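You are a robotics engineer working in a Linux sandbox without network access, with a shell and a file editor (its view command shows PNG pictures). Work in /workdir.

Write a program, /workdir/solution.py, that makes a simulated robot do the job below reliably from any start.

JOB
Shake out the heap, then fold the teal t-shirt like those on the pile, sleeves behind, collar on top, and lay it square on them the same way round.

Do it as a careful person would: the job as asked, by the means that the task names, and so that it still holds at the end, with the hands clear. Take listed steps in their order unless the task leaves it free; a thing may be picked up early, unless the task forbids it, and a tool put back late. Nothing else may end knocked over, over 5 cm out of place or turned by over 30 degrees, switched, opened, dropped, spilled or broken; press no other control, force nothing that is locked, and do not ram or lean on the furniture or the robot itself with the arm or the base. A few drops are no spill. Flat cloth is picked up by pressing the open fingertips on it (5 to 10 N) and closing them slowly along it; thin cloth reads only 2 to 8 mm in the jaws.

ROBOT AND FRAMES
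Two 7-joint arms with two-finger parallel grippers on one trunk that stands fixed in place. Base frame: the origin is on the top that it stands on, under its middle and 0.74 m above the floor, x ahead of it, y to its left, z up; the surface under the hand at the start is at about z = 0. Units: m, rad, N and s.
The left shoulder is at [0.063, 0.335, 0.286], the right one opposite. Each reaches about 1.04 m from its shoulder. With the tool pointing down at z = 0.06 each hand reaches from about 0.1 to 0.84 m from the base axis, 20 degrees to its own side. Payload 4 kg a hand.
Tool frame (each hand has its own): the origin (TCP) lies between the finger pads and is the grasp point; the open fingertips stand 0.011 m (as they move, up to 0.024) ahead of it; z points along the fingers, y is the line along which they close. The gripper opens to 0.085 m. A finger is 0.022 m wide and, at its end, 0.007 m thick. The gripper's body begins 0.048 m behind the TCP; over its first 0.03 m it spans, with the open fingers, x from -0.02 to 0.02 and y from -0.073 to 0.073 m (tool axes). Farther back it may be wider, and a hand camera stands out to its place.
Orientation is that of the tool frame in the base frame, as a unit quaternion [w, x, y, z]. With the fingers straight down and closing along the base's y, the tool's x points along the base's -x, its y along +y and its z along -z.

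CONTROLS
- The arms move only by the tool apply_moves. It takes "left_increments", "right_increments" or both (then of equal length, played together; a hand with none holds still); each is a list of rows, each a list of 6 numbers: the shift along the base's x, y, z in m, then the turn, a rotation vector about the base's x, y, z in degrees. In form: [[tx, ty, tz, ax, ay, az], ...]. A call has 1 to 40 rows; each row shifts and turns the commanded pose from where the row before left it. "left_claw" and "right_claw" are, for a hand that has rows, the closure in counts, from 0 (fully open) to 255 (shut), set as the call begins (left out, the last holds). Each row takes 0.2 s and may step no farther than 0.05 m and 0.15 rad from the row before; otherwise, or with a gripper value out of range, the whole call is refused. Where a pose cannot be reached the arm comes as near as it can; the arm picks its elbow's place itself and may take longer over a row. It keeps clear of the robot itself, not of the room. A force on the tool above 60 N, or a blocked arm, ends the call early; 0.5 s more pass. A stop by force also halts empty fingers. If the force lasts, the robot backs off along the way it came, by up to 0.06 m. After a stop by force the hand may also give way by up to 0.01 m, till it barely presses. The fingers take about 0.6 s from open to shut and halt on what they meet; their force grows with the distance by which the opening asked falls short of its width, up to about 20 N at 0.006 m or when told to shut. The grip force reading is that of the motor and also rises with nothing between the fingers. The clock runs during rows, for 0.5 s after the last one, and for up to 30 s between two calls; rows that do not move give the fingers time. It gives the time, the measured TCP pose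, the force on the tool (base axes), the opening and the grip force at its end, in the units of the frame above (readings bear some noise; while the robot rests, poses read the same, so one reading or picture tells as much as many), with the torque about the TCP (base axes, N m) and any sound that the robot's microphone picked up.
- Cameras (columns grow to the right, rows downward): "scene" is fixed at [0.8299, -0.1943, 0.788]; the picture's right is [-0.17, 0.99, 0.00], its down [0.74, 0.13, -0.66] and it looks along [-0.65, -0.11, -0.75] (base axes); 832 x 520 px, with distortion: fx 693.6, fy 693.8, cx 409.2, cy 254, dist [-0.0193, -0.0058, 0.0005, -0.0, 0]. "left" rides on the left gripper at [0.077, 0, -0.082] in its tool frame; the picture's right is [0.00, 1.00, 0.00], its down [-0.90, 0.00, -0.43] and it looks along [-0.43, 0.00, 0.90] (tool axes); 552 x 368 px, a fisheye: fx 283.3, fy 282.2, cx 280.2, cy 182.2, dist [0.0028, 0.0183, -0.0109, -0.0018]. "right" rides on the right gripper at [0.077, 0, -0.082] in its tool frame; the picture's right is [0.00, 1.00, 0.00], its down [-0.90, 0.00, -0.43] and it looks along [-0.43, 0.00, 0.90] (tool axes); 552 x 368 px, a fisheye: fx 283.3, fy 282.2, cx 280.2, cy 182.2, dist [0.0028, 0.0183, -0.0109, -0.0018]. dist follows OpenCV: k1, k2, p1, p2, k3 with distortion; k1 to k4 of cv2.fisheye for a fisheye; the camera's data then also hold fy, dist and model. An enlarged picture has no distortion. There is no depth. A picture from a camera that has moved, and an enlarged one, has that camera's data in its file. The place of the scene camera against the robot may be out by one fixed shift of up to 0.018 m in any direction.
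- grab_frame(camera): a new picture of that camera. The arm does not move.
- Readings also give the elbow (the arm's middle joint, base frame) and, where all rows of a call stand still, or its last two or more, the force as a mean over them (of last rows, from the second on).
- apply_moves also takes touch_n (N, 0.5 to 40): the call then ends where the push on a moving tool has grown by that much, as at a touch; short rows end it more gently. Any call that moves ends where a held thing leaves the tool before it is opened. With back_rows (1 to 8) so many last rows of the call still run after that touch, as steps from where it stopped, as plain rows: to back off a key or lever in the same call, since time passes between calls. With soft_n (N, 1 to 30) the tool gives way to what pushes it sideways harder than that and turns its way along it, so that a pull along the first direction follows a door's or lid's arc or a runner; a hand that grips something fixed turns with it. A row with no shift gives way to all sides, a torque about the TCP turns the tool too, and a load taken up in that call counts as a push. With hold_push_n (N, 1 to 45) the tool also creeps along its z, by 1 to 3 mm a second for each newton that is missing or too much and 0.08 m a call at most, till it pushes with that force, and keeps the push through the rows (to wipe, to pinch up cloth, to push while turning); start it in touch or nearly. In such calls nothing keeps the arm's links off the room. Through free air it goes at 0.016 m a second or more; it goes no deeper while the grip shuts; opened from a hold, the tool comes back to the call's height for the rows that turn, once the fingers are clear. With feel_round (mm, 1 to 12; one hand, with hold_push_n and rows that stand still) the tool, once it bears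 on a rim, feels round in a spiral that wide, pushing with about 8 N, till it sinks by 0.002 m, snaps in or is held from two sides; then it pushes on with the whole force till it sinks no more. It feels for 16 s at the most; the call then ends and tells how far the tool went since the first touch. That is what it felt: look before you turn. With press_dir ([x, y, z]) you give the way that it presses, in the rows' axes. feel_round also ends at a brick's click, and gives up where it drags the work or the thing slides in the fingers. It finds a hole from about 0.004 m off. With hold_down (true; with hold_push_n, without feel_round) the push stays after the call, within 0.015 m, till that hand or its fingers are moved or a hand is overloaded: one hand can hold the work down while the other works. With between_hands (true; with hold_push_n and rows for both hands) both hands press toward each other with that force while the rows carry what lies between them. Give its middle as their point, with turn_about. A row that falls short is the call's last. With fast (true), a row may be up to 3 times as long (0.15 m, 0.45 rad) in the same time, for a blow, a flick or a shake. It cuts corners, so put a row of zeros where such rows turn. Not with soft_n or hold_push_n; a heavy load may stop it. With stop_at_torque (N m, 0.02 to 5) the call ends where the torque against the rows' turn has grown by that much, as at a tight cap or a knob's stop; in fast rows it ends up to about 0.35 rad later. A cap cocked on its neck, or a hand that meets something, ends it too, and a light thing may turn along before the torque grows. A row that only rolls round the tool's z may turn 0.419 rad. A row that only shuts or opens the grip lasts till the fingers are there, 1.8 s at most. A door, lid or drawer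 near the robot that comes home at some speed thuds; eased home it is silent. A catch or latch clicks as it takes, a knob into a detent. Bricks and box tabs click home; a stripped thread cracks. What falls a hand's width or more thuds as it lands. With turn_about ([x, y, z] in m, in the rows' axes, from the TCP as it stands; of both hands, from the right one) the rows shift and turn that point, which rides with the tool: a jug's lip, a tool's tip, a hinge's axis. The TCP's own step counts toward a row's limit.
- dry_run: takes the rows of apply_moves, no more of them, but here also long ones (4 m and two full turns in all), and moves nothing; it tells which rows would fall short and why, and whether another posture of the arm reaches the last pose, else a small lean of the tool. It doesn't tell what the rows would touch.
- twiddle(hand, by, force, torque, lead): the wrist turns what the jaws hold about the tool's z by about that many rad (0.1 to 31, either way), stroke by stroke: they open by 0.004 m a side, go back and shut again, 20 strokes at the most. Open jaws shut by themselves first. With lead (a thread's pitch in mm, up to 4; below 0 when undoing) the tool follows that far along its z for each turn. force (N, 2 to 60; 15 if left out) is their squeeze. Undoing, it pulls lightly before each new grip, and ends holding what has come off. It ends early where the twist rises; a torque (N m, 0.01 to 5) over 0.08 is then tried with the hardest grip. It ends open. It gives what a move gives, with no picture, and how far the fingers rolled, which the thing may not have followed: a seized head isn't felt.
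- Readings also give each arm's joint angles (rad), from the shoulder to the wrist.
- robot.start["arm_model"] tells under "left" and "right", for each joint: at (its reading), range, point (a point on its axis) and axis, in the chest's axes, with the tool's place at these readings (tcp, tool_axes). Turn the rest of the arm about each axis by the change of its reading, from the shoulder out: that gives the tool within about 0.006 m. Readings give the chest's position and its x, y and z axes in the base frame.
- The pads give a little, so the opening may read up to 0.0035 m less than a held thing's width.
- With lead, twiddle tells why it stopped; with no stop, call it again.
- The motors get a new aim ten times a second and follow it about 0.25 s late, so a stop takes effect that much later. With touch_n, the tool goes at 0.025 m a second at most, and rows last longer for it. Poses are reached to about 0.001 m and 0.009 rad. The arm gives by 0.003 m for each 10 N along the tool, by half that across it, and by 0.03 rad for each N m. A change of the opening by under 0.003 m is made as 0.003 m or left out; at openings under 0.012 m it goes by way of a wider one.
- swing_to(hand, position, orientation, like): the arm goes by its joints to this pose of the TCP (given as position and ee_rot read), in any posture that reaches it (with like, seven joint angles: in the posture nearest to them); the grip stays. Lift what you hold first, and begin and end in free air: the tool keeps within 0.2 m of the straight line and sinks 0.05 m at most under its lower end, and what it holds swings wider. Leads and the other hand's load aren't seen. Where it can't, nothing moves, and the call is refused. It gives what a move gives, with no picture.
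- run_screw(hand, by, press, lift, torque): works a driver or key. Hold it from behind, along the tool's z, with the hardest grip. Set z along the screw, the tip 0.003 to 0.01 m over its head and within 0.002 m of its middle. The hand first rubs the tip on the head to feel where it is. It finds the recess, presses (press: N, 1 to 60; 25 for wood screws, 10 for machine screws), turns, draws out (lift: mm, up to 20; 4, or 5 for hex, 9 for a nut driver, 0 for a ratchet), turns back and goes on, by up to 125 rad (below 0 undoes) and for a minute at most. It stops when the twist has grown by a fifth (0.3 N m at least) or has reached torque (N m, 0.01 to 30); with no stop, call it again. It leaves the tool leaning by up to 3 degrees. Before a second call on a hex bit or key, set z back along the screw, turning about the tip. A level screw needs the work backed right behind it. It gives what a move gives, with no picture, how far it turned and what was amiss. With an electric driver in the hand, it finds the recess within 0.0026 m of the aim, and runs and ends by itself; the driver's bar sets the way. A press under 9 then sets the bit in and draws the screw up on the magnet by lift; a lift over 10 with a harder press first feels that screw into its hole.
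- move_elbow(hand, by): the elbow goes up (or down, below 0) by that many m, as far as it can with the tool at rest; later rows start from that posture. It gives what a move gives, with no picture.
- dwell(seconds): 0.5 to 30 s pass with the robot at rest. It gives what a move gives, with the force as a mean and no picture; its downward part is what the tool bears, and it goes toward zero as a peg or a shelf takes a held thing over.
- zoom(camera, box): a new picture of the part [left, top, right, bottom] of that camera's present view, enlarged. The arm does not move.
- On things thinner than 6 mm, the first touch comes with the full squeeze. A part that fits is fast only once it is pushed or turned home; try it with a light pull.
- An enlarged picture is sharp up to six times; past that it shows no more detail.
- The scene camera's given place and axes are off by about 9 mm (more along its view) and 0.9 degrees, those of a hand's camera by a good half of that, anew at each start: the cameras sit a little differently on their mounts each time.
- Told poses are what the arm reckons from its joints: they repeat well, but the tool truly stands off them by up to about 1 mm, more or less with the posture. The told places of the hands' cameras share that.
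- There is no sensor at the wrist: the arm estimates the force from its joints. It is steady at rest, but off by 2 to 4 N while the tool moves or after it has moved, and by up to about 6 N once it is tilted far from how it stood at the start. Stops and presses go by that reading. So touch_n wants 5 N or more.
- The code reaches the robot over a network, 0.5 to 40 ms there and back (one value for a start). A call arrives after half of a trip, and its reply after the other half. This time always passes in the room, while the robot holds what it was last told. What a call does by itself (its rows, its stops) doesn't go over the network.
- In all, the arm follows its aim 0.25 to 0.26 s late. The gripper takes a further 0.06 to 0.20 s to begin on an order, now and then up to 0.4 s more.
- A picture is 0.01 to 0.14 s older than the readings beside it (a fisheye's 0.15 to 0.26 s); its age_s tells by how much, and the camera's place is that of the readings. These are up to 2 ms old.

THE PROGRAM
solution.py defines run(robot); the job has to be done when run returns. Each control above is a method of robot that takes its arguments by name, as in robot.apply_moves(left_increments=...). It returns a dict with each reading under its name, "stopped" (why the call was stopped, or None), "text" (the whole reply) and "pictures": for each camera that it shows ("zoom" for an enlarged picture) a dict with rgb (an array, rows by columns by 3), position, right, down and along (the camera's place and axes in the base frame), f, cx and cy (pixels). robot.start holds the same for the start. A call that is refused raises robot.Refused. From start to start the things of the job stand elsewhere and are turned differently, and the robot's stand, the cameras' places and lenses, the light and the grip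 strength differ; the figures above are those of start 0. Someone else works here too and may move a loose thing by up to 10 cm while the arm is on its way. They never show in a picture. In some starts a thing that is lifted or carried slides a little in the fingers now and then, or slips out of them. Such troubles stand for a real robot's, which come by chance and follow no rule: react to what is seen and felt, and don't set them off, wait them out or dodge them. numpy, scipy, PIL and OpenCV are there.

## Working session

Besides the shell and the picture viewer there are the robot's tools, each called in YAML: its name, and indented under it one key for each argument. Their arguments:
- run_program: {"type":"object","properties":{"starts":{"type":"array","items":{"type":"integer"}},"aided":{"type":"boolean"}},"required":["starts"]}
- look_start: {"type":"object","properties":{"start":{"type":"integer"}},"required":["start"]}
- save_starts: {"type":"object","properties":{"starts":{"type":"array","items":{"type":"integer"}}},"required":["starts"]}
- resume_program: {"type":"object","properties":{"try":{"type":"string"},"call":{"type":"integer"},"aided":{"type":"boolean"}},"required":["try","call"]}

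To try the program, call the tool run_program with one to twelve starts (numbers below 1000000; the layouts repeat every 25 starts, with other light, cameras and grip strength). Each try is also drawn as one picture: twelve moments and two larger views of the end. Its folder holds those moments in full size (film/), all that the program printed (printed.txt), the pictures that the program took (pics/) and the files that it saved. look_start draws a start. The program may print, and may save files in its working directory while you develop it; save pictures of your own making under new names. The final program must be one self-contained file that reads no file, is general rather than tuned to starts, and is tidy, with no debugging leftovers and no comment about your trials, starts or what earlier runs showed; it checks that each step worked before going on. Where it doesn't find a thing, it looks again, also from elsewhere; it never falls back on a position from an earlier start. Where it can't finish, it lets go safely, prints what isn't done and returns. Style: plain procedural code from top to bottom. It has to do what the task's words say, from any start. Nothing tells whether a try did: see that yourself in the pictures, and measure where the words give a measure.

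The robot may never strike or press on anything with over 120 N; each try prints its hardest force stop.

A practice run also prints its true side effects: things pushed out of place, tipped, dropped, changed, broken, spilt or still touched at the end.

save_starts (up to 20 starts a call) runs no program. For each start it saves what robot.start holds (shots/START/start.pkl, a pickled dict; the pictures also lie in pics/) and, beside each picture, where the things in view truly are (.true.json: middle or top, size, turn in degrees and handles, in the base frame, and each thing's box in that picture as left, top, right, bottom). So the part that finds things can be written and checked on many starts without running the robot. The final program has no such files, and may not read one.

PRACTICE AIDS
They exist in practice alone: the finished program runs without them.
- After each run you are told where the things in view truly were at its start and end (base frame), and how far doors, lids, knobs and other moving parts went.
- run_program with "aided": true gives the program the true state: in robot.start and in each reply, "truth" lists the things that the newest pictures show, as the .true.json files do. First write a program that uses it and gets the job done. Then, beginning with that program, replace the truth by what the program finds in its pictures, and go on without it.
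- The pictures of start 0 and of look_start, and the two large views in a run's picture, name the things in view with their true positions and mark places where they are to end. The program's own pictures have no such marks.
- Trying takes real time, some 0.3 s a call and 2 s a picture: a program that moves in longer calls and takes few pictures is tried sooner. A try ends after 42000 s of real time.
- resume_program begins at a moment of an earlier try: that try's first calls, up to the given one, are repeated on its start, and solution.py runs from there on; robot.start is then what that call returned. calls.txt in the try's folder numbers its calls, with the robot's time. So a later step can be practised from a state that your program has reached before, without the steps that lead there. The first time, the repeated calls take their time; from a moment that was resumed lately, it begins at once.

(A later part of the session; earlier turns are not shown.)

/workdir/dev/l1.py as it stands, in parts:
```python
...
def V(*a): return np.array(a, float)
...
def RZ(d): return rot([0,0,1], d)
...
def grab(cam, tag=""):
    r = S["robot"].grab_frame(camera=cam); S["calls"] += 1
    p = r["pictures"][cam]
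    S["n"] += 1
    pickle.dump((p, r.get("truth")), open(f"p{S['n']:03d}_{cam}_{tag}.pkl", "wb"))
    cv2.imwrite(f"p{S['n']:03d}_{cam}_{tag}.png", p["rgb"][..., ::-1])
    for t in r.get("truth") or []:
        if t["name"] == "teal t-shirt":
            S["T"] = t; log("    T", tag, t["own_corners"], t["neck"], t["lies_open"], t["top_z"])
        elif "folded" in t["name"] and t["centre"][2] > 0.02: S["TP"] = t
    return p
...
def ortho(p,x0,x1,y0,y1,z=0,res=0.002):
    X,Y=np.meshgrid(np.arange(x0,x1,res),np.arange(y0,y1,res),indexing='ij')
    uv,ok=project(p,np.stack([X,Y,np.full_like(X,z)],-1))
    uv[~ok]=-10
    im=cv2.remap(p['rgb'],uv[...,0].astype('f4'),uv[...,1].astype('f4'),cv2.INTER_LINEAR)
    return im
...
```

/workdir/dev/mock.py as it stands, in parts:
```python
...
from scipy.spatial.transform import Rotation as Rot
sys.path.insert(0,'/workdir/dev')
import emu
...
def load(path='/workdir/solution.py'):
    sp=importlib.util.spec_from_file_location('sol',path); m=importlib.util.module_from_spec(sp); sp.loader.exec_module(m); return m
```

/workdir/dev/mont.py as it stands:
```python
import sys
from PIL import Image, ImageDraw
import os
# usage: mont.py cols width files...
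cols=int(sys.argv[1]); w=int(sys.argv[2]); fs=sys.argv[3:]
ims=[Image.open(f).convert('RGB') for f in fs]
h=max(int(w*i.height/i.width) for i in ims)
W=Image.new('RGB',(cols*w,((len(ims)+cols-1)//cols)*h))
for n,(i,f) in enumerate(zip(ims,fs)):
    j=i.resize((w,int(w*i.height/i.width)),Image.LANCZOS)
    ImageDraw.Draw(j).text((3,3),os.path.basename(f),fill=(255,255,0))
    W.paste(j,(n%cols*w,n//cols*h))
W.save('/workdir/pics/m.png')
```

```bash
cd /workdir; cat runs/008_start0/log.txt; grep -E "Jan|T |fold|^w|closing" -A0 runs/009_start5/log.txt; grep -A2 closing runs/009_start5/log.txt; python3 dev/mont.py 4 480 runs/008_start0/p0*.png
```

```text
/workdir/runs/008_start0 Sun Jan  3 06:12:29 2027
    T diag [[0.169, -0.746, 0.027], [0.352, -0.538, 0.015], [0.147, -0.09, 0.025], [0.497, -0.609, 0.012]] [0.379, -0.255, 0.002] 0.55 0.065
left (array([ 0.231, -0.158]), np.float64(-25.585018961460683))
right (array([ 0.456, -0.411]), np.float64(-72.68585432672747))
  plan 0.02 0.0 [0. 0. 2. 0.]
  pinch tilts [-0.004  0.     0.187 -0.   ] 0.0
[44s t=48.9 call 4] pressed stop=None
    l [ 0.232 -0.159  0.024] F [-0.2, -1.2, 6.3] gap 0.0408 0.0 q [ 1.7   0.96  0.82  1.62 -0.84  0.94 -0.12]
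    r [ 0.456 -0.41   0.025] F [-2.7, -0.4, 6.3] gap 0.0403 0.5 q [-0.13  0.68  0.1   2.   -0.13  0.48 -0.94]
[58s t=50.1 call 5] closing stop=None
    l [ 0.232 -0.159  0.026] F [-0.3, -2.9, 5.3] gap 0.0035 19.6 q [ 1.71  0.96  0.83  1.62 -0.84  0.94 -0.13]
    r [ 0.456 -0.41   0.026] F [-3.7, 1.5, 9.3] gap 0.0024 19.2 q [-0.13  0.67  0.1   2.   -0.13  0.48 -0.94]
w 0.3376610305328274
  plan 0.06 0.002 [37. 16. 21. 17.]
[96s t=54.0 call 6] hang stop=None
    l [ 0.225 -0.217  0.649] F [0.2, -3.1, 0.0] gap 0.0035 19.9 q [ 1.62  0.39  0.85  0.49 -0.47  1.68  0.44]
    r [ 0.222 -0.56   0.652] F [-1.6, 0.8, -0.1] gap 0.0024 19.8 q [-0.29 -0.22  0.38  0.96  0.19  1.92 -0.79]
    T hang [[0.139, -0.572, 0.021], [0.238, -0.229, 0.015], [0.278, -0.185, 0.456], [0.29, -0.602, 0.492]] [0.258, -0.396, 0.647] 0.11 0.67
    T  [[0.146, -0.575, 0.02], [0.246, -0.231, 0.016], [0.276, -0.179, 0.456], [0.294, -0.6, 0.494]] [0.258, -0.396, 0.647] 0.1 0.67
  plan 0.04 0.001 [27. 12. 11.  9.]
[128s t=57.9 call 9] turn stop=None
    l [ 0.544 -0.225  0.328] F [0.8, -1.7, 0.5] gap 0.0035 19.6 q [ 1.01  0.91  0.75  0.51 -0.68  1.49  0.91]
    r [ 0.549 -0.567  0.33 ] F [-1.7, -0.1, 1.5] gap 0.0024 19.9 q [-0.25  0.55  0.37  1.07 -0.18  1.52 -0.99]
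    T turn [[0.199, -0.586, 0.01], [0.286, -0.226, 0.001], [0.582, -0.163, 0.14], [0.606, -0.594, 0.151]] [0.582, -0.398, 0.308] 0.46 0.33
  plan 0.03 0.001 [14. 11.  1.  1.]
[155s t=60.8 call 11] laid stop=None
    l [ 0.234 -0.231  0.032] F [3.4, -3.2, 4.7] gap 0.0035 19.8 q [ 1.62  1.    0.7   1.35 -0.7   1.    0.78]
    r [ 0.235 -0.568  0.032] F [-1.1, 1.6, 2.3] gap 0.0024 19.2 q [-0.82  0.54  0.17  2.36 -0.36  0.26 -0.26]
    T laid [[0.158, -0.593, 0.004], [0.277, -0.227, 0.001], [0.39, -0.163, 0.027], [0.387, -0.608, 0.023]] [0.236, -0.398, 0.043] 0.4 0.059
  plan 0.02 0.0 [1. 0. 0. 0.]
[189s t=65.7 call 14] look stop=None
    l [0.35  0.051 0.374] F [0.3, 0.1, -0.2] gap 0.0347 0.0 q [ 1.61  0.33  1.2   1.44 -0.31  1.57  0.36]
    r [ 0.369 -0.38   0.501] F [-2.5, -0.3, 0.8] gap 0.0355 0.1 q [-0.14  0.04  0.02  1.2   0.    1.9   0.16]
    T z [[0.154, -0.59, 0.002], [0.286, -0.231, 0.001], [0.393, -0.164, 0.027], [0.387, -0.606, 0.022]] [0.196, -0.391, 0.032] 0.41 0.041
    T z [[0.154, -0.59, 0.002], [0.286, -0.231, 0.001], [0.393, -0.164, 0.027], [0.387, -0.606, 0.022]] [0.196, -0.391, 0.032] 0.41 0.041
fold 0.4856196604986989 shoulder 0.20667370014623876 hem 0.21999999999999997 neck points 0.15050692042566752
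  plan 0.03 0.0 [1. 1. 1. 1.]
  pinch tilts [ -1.192   0.003 -11.106   0.014] 0.0014263431637035842
[214s t=71.4 call 19] pressed stop=None
    l [ 0.461 -0.248  0.027] F [-1.5, -0.1, 4.6] gap 0.0408 0.2 q [ 1.18  1.35  1.03  0.58 -1.    1.49 -0.68]
    r [ 0.244 -0.248  0.029] F [-2.0, 0.4, 12.6] gap 0.0403 2.7 q [ 0.17  0.56 -0.21  2.47  0.17  0.3  -0.52]
[231s t=72.7 call 20] closing stop=None
    l [ 0.461 -0.248  0.029] F [-1.6, -1.8, 4.7] gap 0.0061 14.4 q [ 1.18  1.35  1.03  0.59 -1.    1.48 -0.68]
    r [ 0.244 -0.249  0.031] F [-1.7, -2.5, 13.8] gap 0.0064 12.1 q [ 0.17  0.56 -0.21  2.47  0.16  0.31 -0.52]
  plan 0.03 0.003 [20. 30. 11.  5.]
[273s t=76.4 call 21] lifted stop=None
    l [ 0.453 -0.236  0.539] F [-0.5, -1.4, -1.3] gap 0.0056 13.9 q [ 1.25  0.66  1.16  0.5  -0.92  1.57 -0.74]
    r [ 0.234 -0.251  0.544] F [-2.7, -1.4, 1.8] gap 0.004 6.5 q [-0.17 -0.36 -0.23  1.36 -0.17  1.94 -0.13]
    T side [[0.41, -0.244, 0.022], [0.427, -0.175, 0.225], [0.295, -0.216, 0.346], [0.328, -0.275, 0.046]] [0.19, -0.272, 0.385] 0.09 0.543
    T  [[0.41, -0.244, 0.022], [0.427, -0.175, 0.225], [0.295, -0.216, 0.346], [0.328, -0.275, 0.046]] [0.19, -0.273, 0.385] 0.09 0.543
    T  [[0.41, -0.245, 0.022], [0.428, -0.176, 0.225], [0.295, -0.217, 0.346], [0.328, -0.276, 0.046]] [0.19, -0.272, 0.385] 0.09 0.543
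  plan 0.05 0.001 [16. 21. 10. 18.]
[333s t=82.3 call 25] over stop=None
    l [0.519 0.2   0.552] F [0.5, -2.6, 0.0] gap 0.0056 13.4 q [ 0.29  0.33  0.14  0.68 -0.14  1.89 -0.28]
    r [0.3   0.177 0.553] F [-3.3, -0.1, 0.8] gap 0.004 7.1 q [ 0.91  0.57 -0.92  0.43  0.68  1.9  -1.25]
    T over [[0.482, 0.192, 0.041], [0.462, 0.24, 0.231], [0.355, 0.221, 0.357], [0.386, 0.161, 0.055]] [0.249, 0.172, 0.395] 0.1 0.552
  plan 0.01 0.0 [6. 4. 5. 9.]
[372s t=85.6 call 27] turn stop=None
    l [ 0.535 -0.011  0.339] F [-1.1, -0.5, -0.5] gap 0.0056 13.7 q [ 0.66  0.65  0.1   0.83 -0.05  1.61 -0.65]
    r [ 0.314 -0.026  0.339] F [-1.5, 0.0, 2.8] gap 0.004 7.1 q [ 0.    0.35 -1.18  1.56  0.33  1.38 -1.15]
    T turn [[0.479, 0.194, 0.044], [0.467, 0.077, 0.064], [0.371, 0.013, 0.136], [0.39, 0.163, 0.043]] [0.258, -0.047, 0.183] 0.2 0.335
  plan 0.03 0.0 [1. 1. 1. 2.]
[416s t=88.7 call 29] laid stop=None
    l [0.521 0.273 0.079] F [1.3, -2.9, 1.4] gap 0.0061 14.8 q [ 0.19  0.64  0.11  1.77 -0.1   0.73 -0.08]
    r [0.299 0.26  0.077] F [-1.6, -0.5, 1.2] gap 0.004 7.0 q [ 0.89  1.12 -0.78  0.99  0.72  1.27 -1.5 ]
    T laid [[0.481, 0.193, 0.041], [0.469, 0.092, 0.063], [0.37, 0.093, 0.056], [0.389, 0.164, 0.04]] [0.241, 0.127, 0.041] 0.27 0.097
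  plan 0.02 0.001 [1. 2. 1. 4.]
[457s t=93.9 call 32] look stop=None
    l [0.371 0.131 0.474] F [1.8, 0.8, 0.4] gap 0.0301 0.2 q [ 0.55  0.16 -0.02  1.15  0.    1.83 -0.57]
    r [ 0.369 -0.25   0.275] F [-0.9, 0.5, -0.1] gap 0.0301 0.1 q [-0.86  0.31 -1.38  1.87  0.33  1.23 -0.63]
    T end [[0.481, 0.193, 0.041], [0.468, 0.09, 0.062], [0.37, 0.092, 0.054], [0.389, 0.164, 0.04]] [0.241, 0.127, 0.041] 0.28 0.096
    T end [[0.481, 0.193, 0.041], [0.468, 0.09, 0.062], [0.37, 0.092, 0.054], [0.389, 0.164, 0.04]] [0.241, 0.127, 0.041] 0.28 0.096
    T end [[0.481, 0.193, 0.041], [0.468, 0.09, 0.062], [0.37, 0.092, 0.054], [0.389, 0.164, 0.04]] [0.241, 0.127, 0.041] 0.28 0.096
Sun Jan  3 06:20:09 2027
/workdir/runs/009_start5 Sun Jan  3 06:27:39 2027
    T diag [[0.151, -0.76, 0.027], [0.347, -0.538, 0.015], [0.14, -0.089, 0.024], [0.506, -0.595, 0.011]] [0.37, -0.247, 0.002] 0.55 0.071
--
[65s t=51.1 call 5] closing stop=None
--
w 0.41224929857611636
--
    T hang [[0.162, -0.642, 0.027], [0.184, -0.227, 0.023], [0.158, -0.184, 0.491], [0.221, -0.68, 0.513]] [0.267, -0.397, 0.615] 0.12 0.652
    T  [[0.171, -0.642, 0.025], [0.193, -0.226, 0.022], [0.159, -0.182, 0.491], [0.225, -0.679, 0.512]] [0.266, -0.397, 0.614] 0.11 0.652
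--
    T turn [[0.218, -0.627, 0.002], [0.223, -0.238, 0.001], [0.498, -0.192, 0.165], [0.541, -0.672, 0.177]] [0.591, -0.4, 0.285] 0.5 0.319
--
    T laid [[0.192, -0.622, 0.002], [0.213, -0.236, 0.002], [0.331, -0.179, 0.001], [0.338, -0.639, 0.013]] [0.197, -0.398, 0.04] 0.43 0.057
--
    T z [[0.201, -0.623, 0.002], [0.211, -0.237, 0.002], [0.331, -0.18, 0.001], [0.344, -0.637, 0.014]] [0.185, -0.401, 0.005] 0.44 0.037
    T z [[0.201, -0.623, 0.002], [0.211, -0.237, 0.002], [0.331, -0.18, 0.001], [0.344, -0.637, 0.014]] [0.185, -0.401, 0.005] 0.44 0.037
fold 0.48974124739515557 shoulder 0.18254680906171492 hem 0.20600000000000002 neck points 0.16703816879408545
--
[247s t=73.5 call 20] closing stop=None
--
    T side [[0.2, -0.265, 0.109], [0.2, -0.24, 0.445], [0.307, -0.211, 0.344], [0.312, -0.279, 0.051]] [0.186, -0.295, 0.406] 0.08 0.546
    T  [[0.201, -0.265, 0.109], [0.2, -0.24, 0.445], [0.307, -0.211, 0.344], [0.312, -0.281, 0.051]] [0.186, -0.294, 0.406] 0.08 0.546
    T  [[0.2, -0.265, 0.109], [0.2, -0.24, 0.445], [0.307, -0.211, 0.345], [0.312, -0.283, 0.051]] [0.186, -0.294, 0.406] 0.08 0.546
--
    T over [[0.259, 0.18, 0.117], [0.263, 0.196, 0.457], [0.37, 0.216, 0.353], [0.367, 0.139, 0.058]] [0.247, 0.152, 0.414] 0.08 0.554
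--
    T turn [[0.256, 0.112, 0.044], [0.262, -0.022, 0.242], [0.375, 0.004, 0.133], [0.367, 0.163, 0.04]] [0.256, -0.066, 0.196] 0.18 0.336
--
    T laid [[0.256, 0.117, 0.041], [0.25, 0.185, 0.051], [0.375, 0.078, 0.051], [0.367, 0.163, 0.043]] [0.246, 0.13, 0.052] 0.25 0.081
--
    T end [[0.256, 0.117, 0.041], [0.247, 0.183, 0.05], [0.375, 0.077, 0.05], [0.367, 0.163, 0.042]] [0.246, 0.127, 0.048] 0.26 0.079
    T end [[0.256, 0.117, 0.041], [0.247, 0.183, 0.05], [0.375, 0.077, 0.05], [0.367, 0.163, 0.042]] [0.246, 0.127, 0.048] 0.26 0.079
    T end [[0.256, 0.117, 0.041], [0.247, 0.183, 0.05], [0.375, 0.077, 0.05], [0.367, 0.163, 0.042]] [0.246, 0.127, 0.048] 0.26 0.079
Sun Jan  3 06:36:08 2027
[65s t=51.1 call 5] closing stop=None
    l [ 0.196 -0.128  0.026] F [0.2, -0.6, 6.6] gap 0.0024 41.4 q [ 1.77  0.9   0.8   1.77 -0.84  0.85 -0.14]
    r [ 0.469 -0.435  0.026] F [-3.1, -1.9, 9.6] gap 0.0024 42.1 q [-0.22  0.69  0.04  1.94 -0.05  0.51 -1.01]
--
[247s t=73.5 call 20] closing stop=None
    l [ 0.465 -0.26   0.029] F [0.7, 1.4, 4.6] gap 0.0028 41.8 q [ 1.15  1.38  1.04  0.48 -1.02  1.51 -0.73]
    r [ 0.232 -0.259  0.03 ] F [-0.8, -1.4, 12.3] gap 0.0048 41.9 q [ 0.04  0.58 -0.31  2.47  0.28  0.35 -0.59]
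```

View /workdir/pics/m.png

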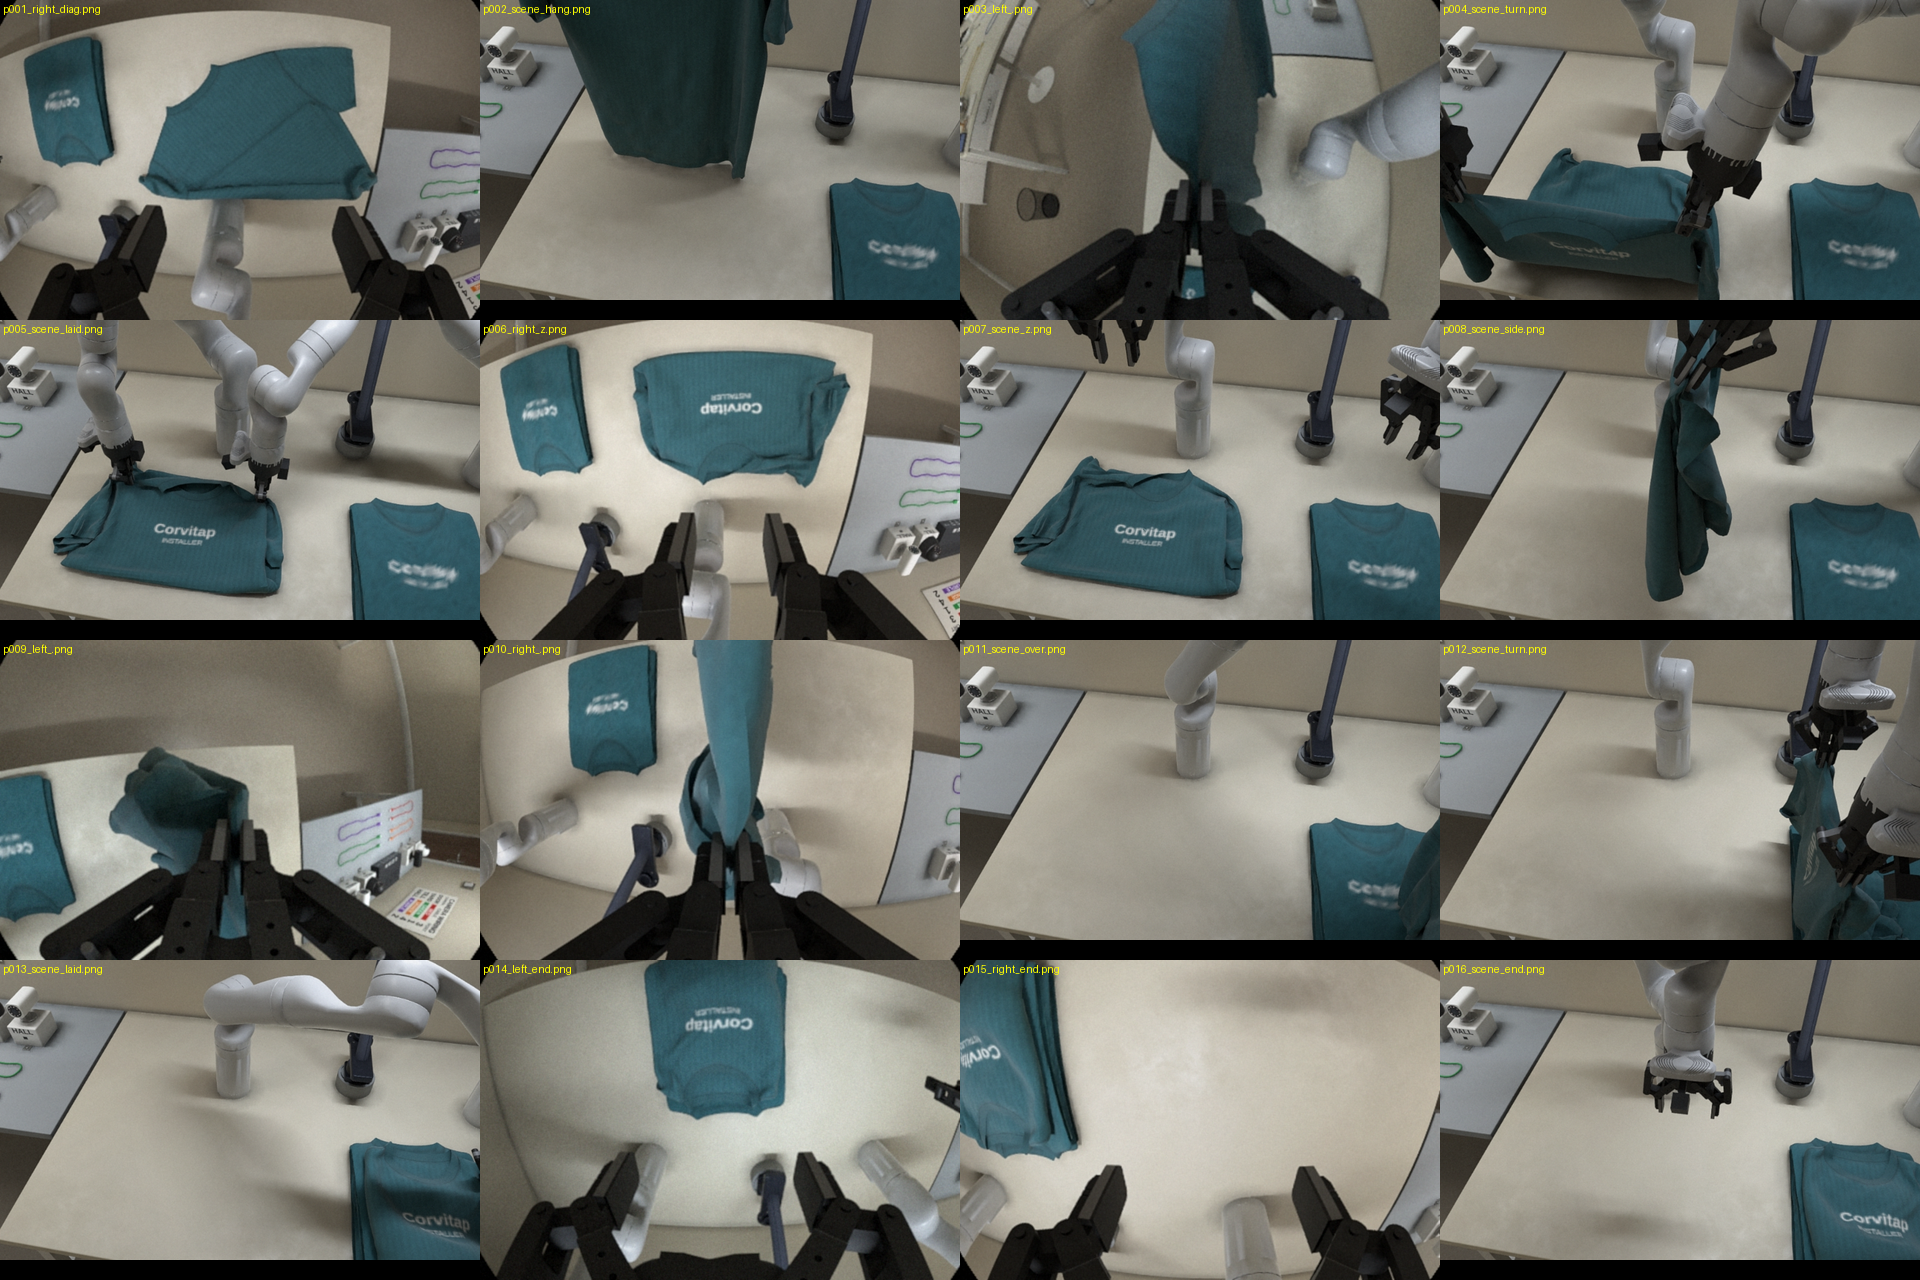

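```bash
cd /workdir; python3 dev/mont.py 4 480 runs/009_start5/p0*.png; python3 -c "
from PIL import Image
a=Image.open('runs/008_start0/film.png');b=Image.open('runs/009_start5/film.png');print(a.size,b.size)"
```

```text
(1280, 1000) (1280, 1000)
```

View /workdir/pics/m.png

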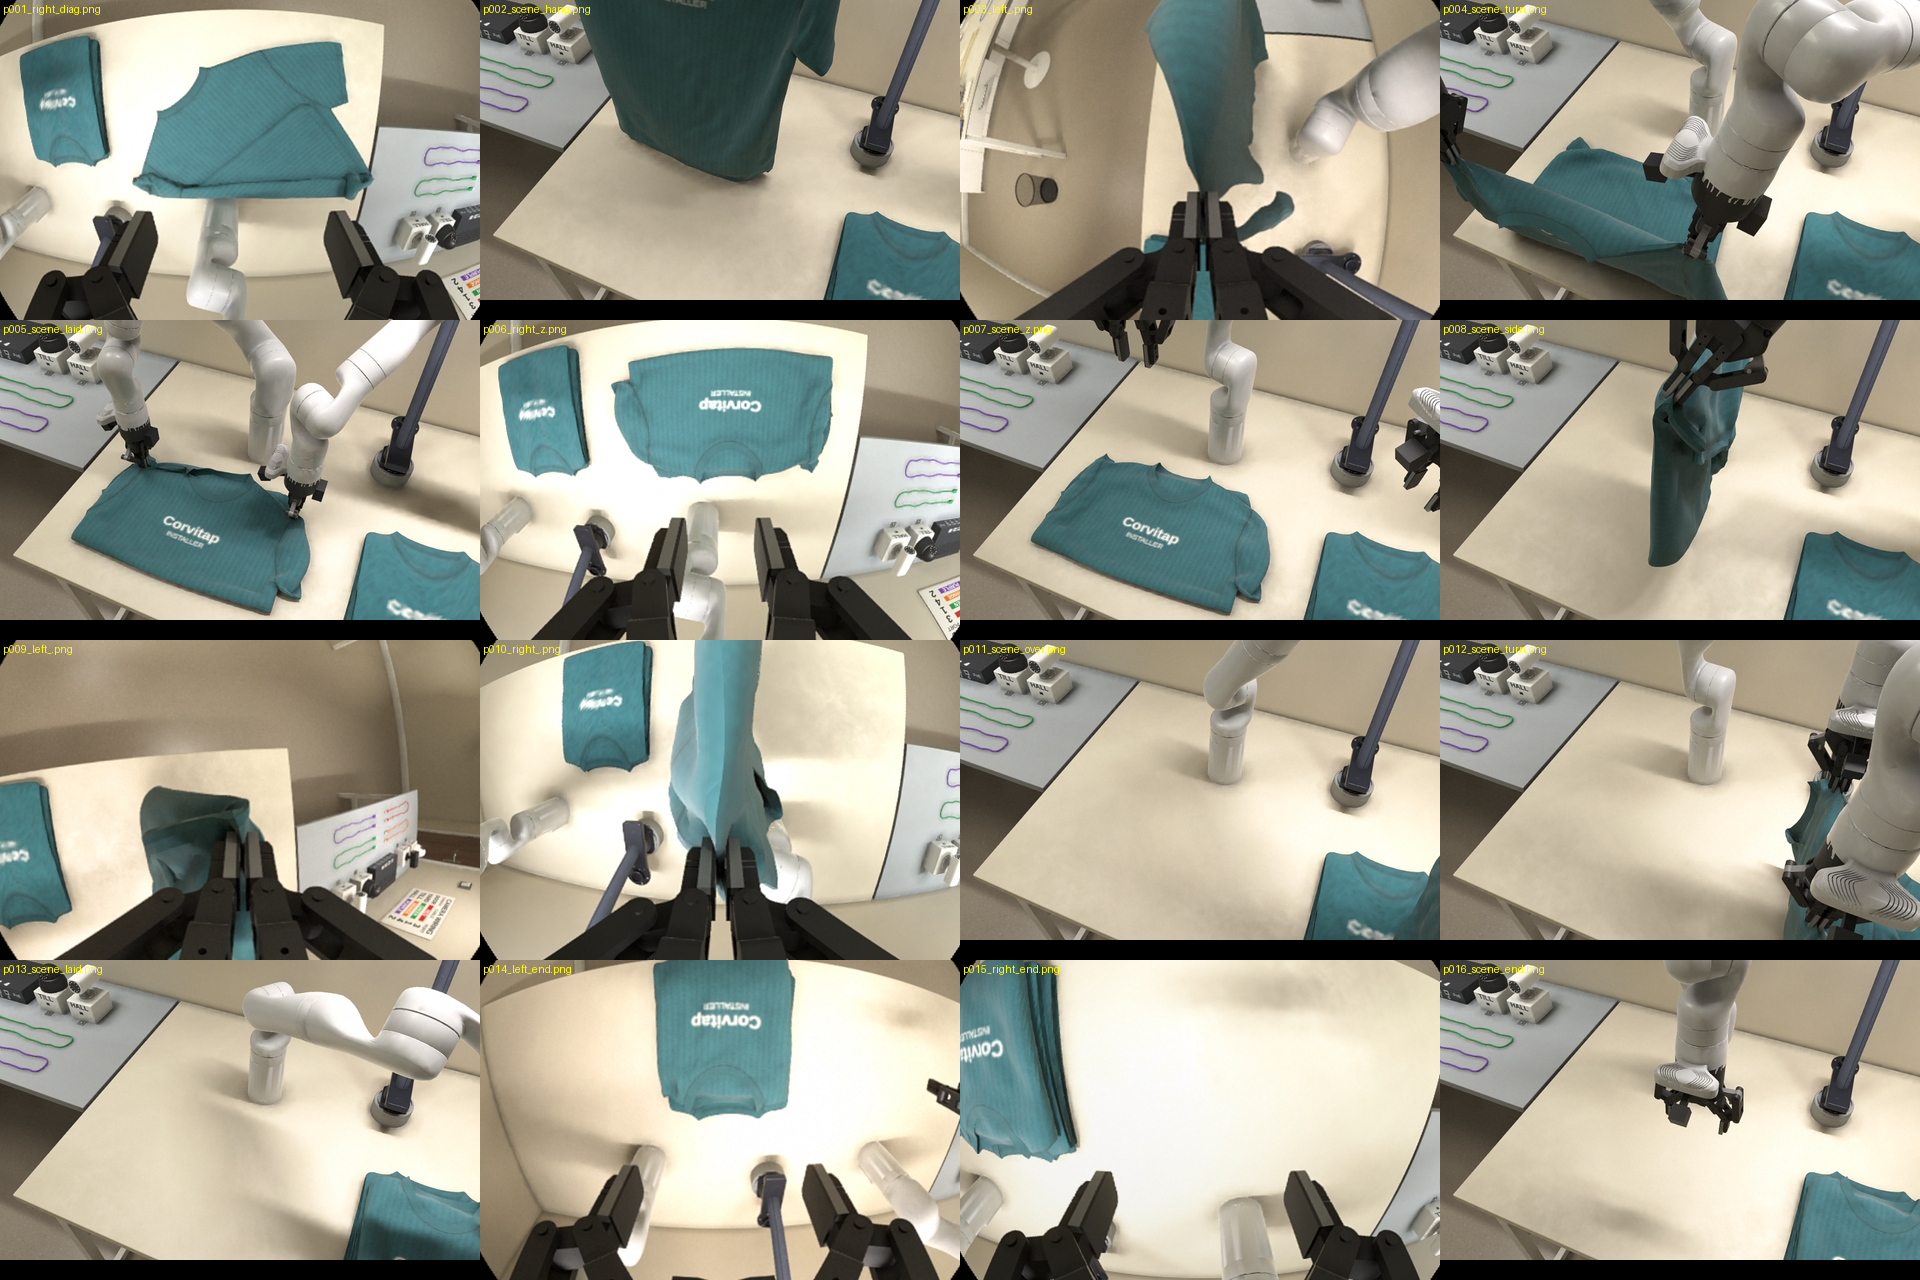

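View /workdir/runs/009_start5/film.png

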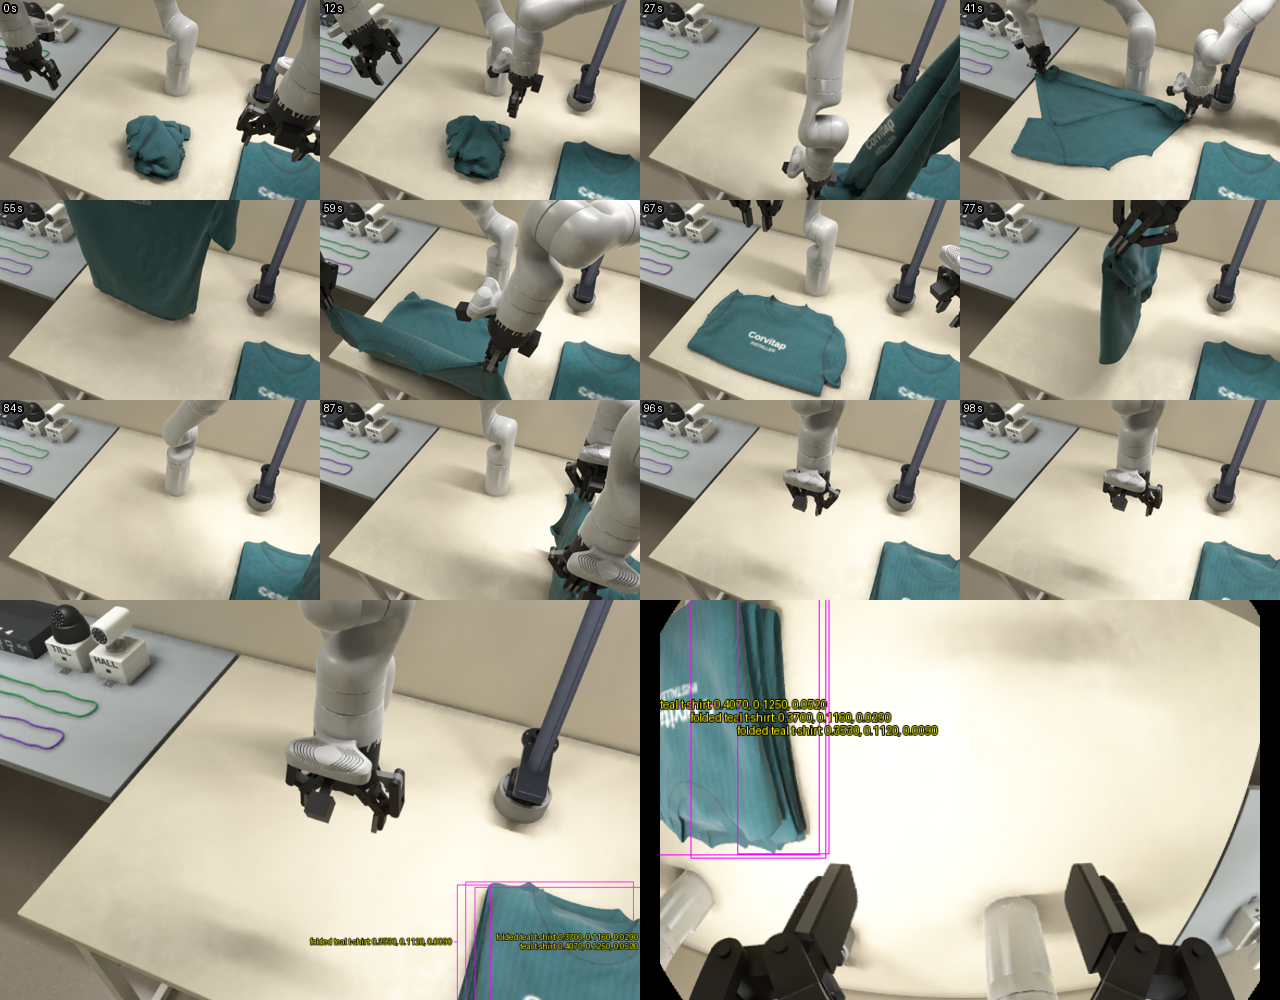

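```bash
cd /workdir; cat > dev/top.py <<'EOF'
import sys,pickle
sys.path.insert(0,'/workdir/dev')
from l1 import *
def top(f,box,z,res=0.001,truth=True):
    p,T=pickle.load(open(f,'rb'))
    im=ortho(p,*box,z=z,res=res)
    im=np.ascontiguousarray(np.clip(255*(im/255.)**0.75,0,255).astype(np.uint8))
    px=lambda q:(int(round((q[1]-box[2])/res)),int(round((q[0]-box[0])/res)))
    for x in np.arange(np.ceil(box[0]*10)/10,box[1],0.1):
        cv2.putText(im,'%.1f'%x,(2,px((x,0))[1]),0,0.4,(255,0,0))
        for y in np.arange(np.ceil(box[2]*10)/10,box[3],0.1):
            cv2.drawMarker(im,px((x,y)),(255,0,0),cv2.MARKER_CROSS,5); cv2.putText(im,'%.1f'%y,(px((0,y))[0],12),0,0.4,(255,0,0))
    for t in (T or []) if truth else []:
        if 'own_corners' in t:
            for i,q in enumerate(t['own_corners']+[t['neck']]): cv2.putText(im,'hhssn'[i],px(q),0,0.5,(255,255,0)); cv2.circle(im,px(q),2,(255,255,0),-1)
        elif t['centre'][2]>0.02:
            R=RZ(t['yaw'])[:2,:2]
            c=[px(V(*t['centre'][:2])+R@V(a*t['size'][0]/2,b*t['size'][1]/2)) for a,b in((1,1),(1,-1),(-1,-1),(-1,1))]
            cv2.polylines(im,[np.array(c)],True,(255,0,255))
    cv2.putText(im,'/'.join(f.split('/')[-2:])[:-4],(30,im.shape[0]-6),0,0.45,(255,0,0))
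    return im
def sheet(ims,cols,out='/workdir/pics/m.png'):
    h=max(i.shape[0] for i in ims); w=max(i.shape[1] for i in ims)
    W=np.zeros((h*((len(ims)+cols-1)//cols),w*cols,3),np.uint8)
    for n,i in enumerate(ims): W[n//cols*h:n//cols*h+i.shape[0],n%cols*w:n%cols*w+i.shape[1]]=i
    cv2.imwrite(out,W[...,::-1])
EOF
cd dev; python3 -c "
from top import *
R='/workdir/runs/'
sheet([top(R+r+'/'+f,b,z) for r in ('008_start0','009_start5') for f,b,z in (('p006_right_z.pkl',(0.1,0.6,-0.75,-0.05),0.005),('p014_left_end.pkl',(0.1,0.6,-0.1,0.35),0.05),('p001_right_diag.pkl',(0.1,0.6,-0.1,0.35),0.035))],3)"
```

```text
(no output)
```

View /workdir/pics/m.png

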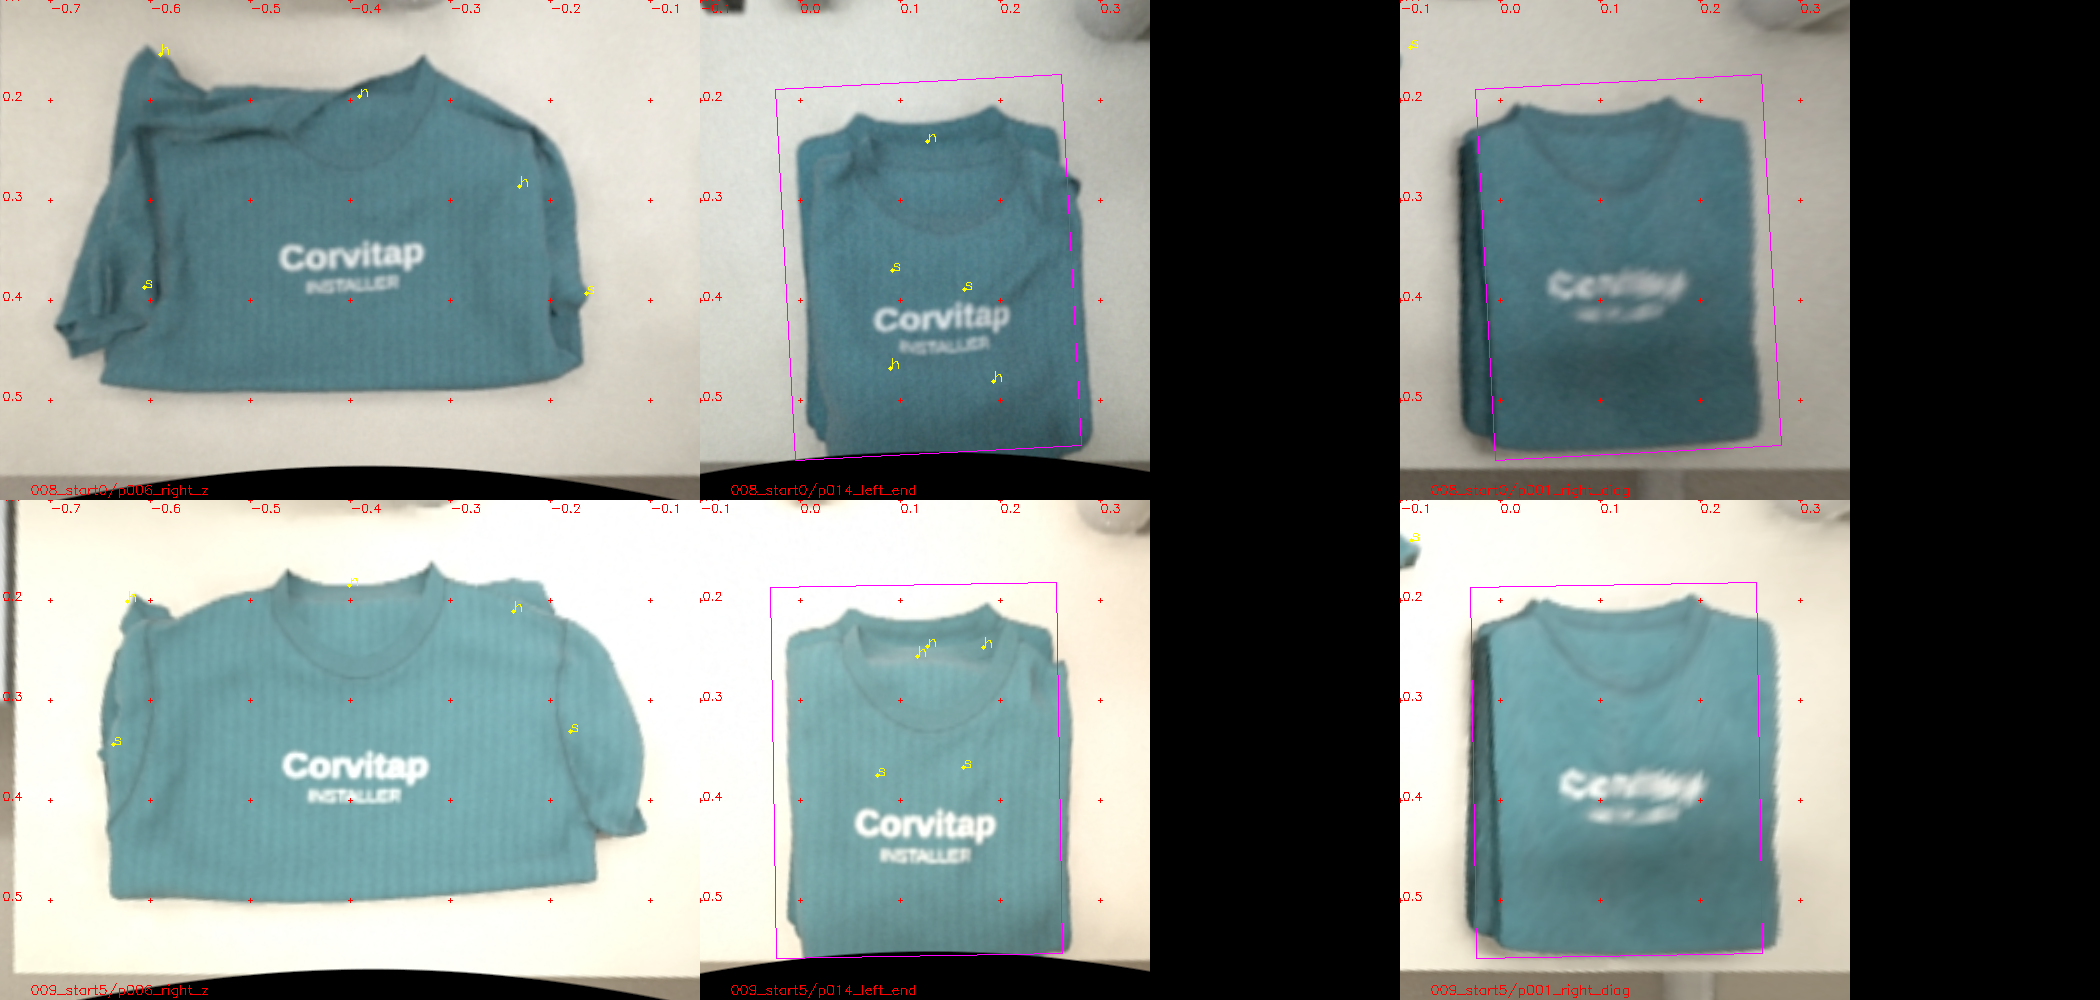

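```bash
cd /workdir; ls runs/002_start1 runs/004_start0 | head -60; grep " T " runs/007_start1/log.txt | head -5; grep " T tip" runs/007_start*/log.txt; cd dev; python3 -c "
from top import *
R='/workdir/runs/'
sheet([top(R+'007_start%d/'%r+f,b,z) for f,b,z in (('p001_right_tip.pkl',(0.1,0.6,-0.5,0.0),0.005),) for r in (0,1,4,5)]+[top(R+'007_start%d/p005_right_diag.pkl'%r,(0.0,0.7,-0.85,0.05),0.003,0.0018) for r in (0,1,4,5)],4)"
```

```text
runs/002_start1:
pics

runs/004_start0:
calls.txt
film
film.png
p001_left_.pkl
p002_right_.pkl
p003_scene_.pkl
p004_left_.pkl
p005_right_.pkl
p006_left_.pkl
p007_scene_.pkl
p008_left_.pkl
p009_scene_.pkl
pics
printed.txt
solution.py
    T tip [[0.428, -0.16, 0.002], [0.36, -0.037, 0.079], [0.383, 0.015, 0.594], [0.37, -0.16, 0.001]] [0.354, 0.054, 0.256] 0.1 0.613
    T  [[0.428, -0.16, 0.002], [0.36, -0.037, 0.08], [0.383, 0.014, 0.594], [0.37, -0.16, 0.001]] [0.352, 0.053, 0.256] 0.1 0.613
    T  [[0.757, -0.674, 0.018], [0.744, -0.237, 0.037], [0.665, -0.106, 0.514], [0.683, -0.833, 0.499]] [0.642, -0.463, 0.392] 0.23 0.533
    T  [[0.75, -0.671, 0.019], [0.739, -0.235, 0.038], [0.664, -0.106, 0.514], [0.683, -0.833, 0.498]] [0.648, -0.463, 0.391] 0.21 0.533
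    T diag [[0.562, -0.705, 0.013], [0.583, -0.252, 0.005], [0.138, -0.099, 0.022], [0.14, -0.731, 0.011]] [0.113, -0.434, 0.003] 0.71 0.059
runs/007_start0/log.txt:    T tip [[0.47, -0.209, 0.012], [0.37, -0.048, 0.08], [0.382, 0.016, 0.592], [0.407, -0.16, 0.001]] [0.376, 0.052, 0.254] 0.11 0.612
runs/007_start1/log.txt:    T tip [[0.428, -0.16, 0.002], [0.36, -0.037, 0.079], [0.383, 0.015, 0.594], [0.37, -0.16, 0.001]] [0.354, 0.054, 0.256] 0.1 0.613
runs/007_start4/log.txt:    T tip [[0.467, -0.206, 0.014], [0.353, -0.05, 0.083], [0.383, 0.015, 0.594], [0.37, -0.156, 0.001]] [0.383, 0.057, 0.26] 0.12 0.613
runs/007_start5/log.txt:    T tip [[0.471, -0.214, 0.012], [0.355, -0.039, 0.078], [0.382, 0.016, 0.592], [0.366, -0.149, 0.001]] [0.385, 0.058, 0.261] 0.12 0.611
```

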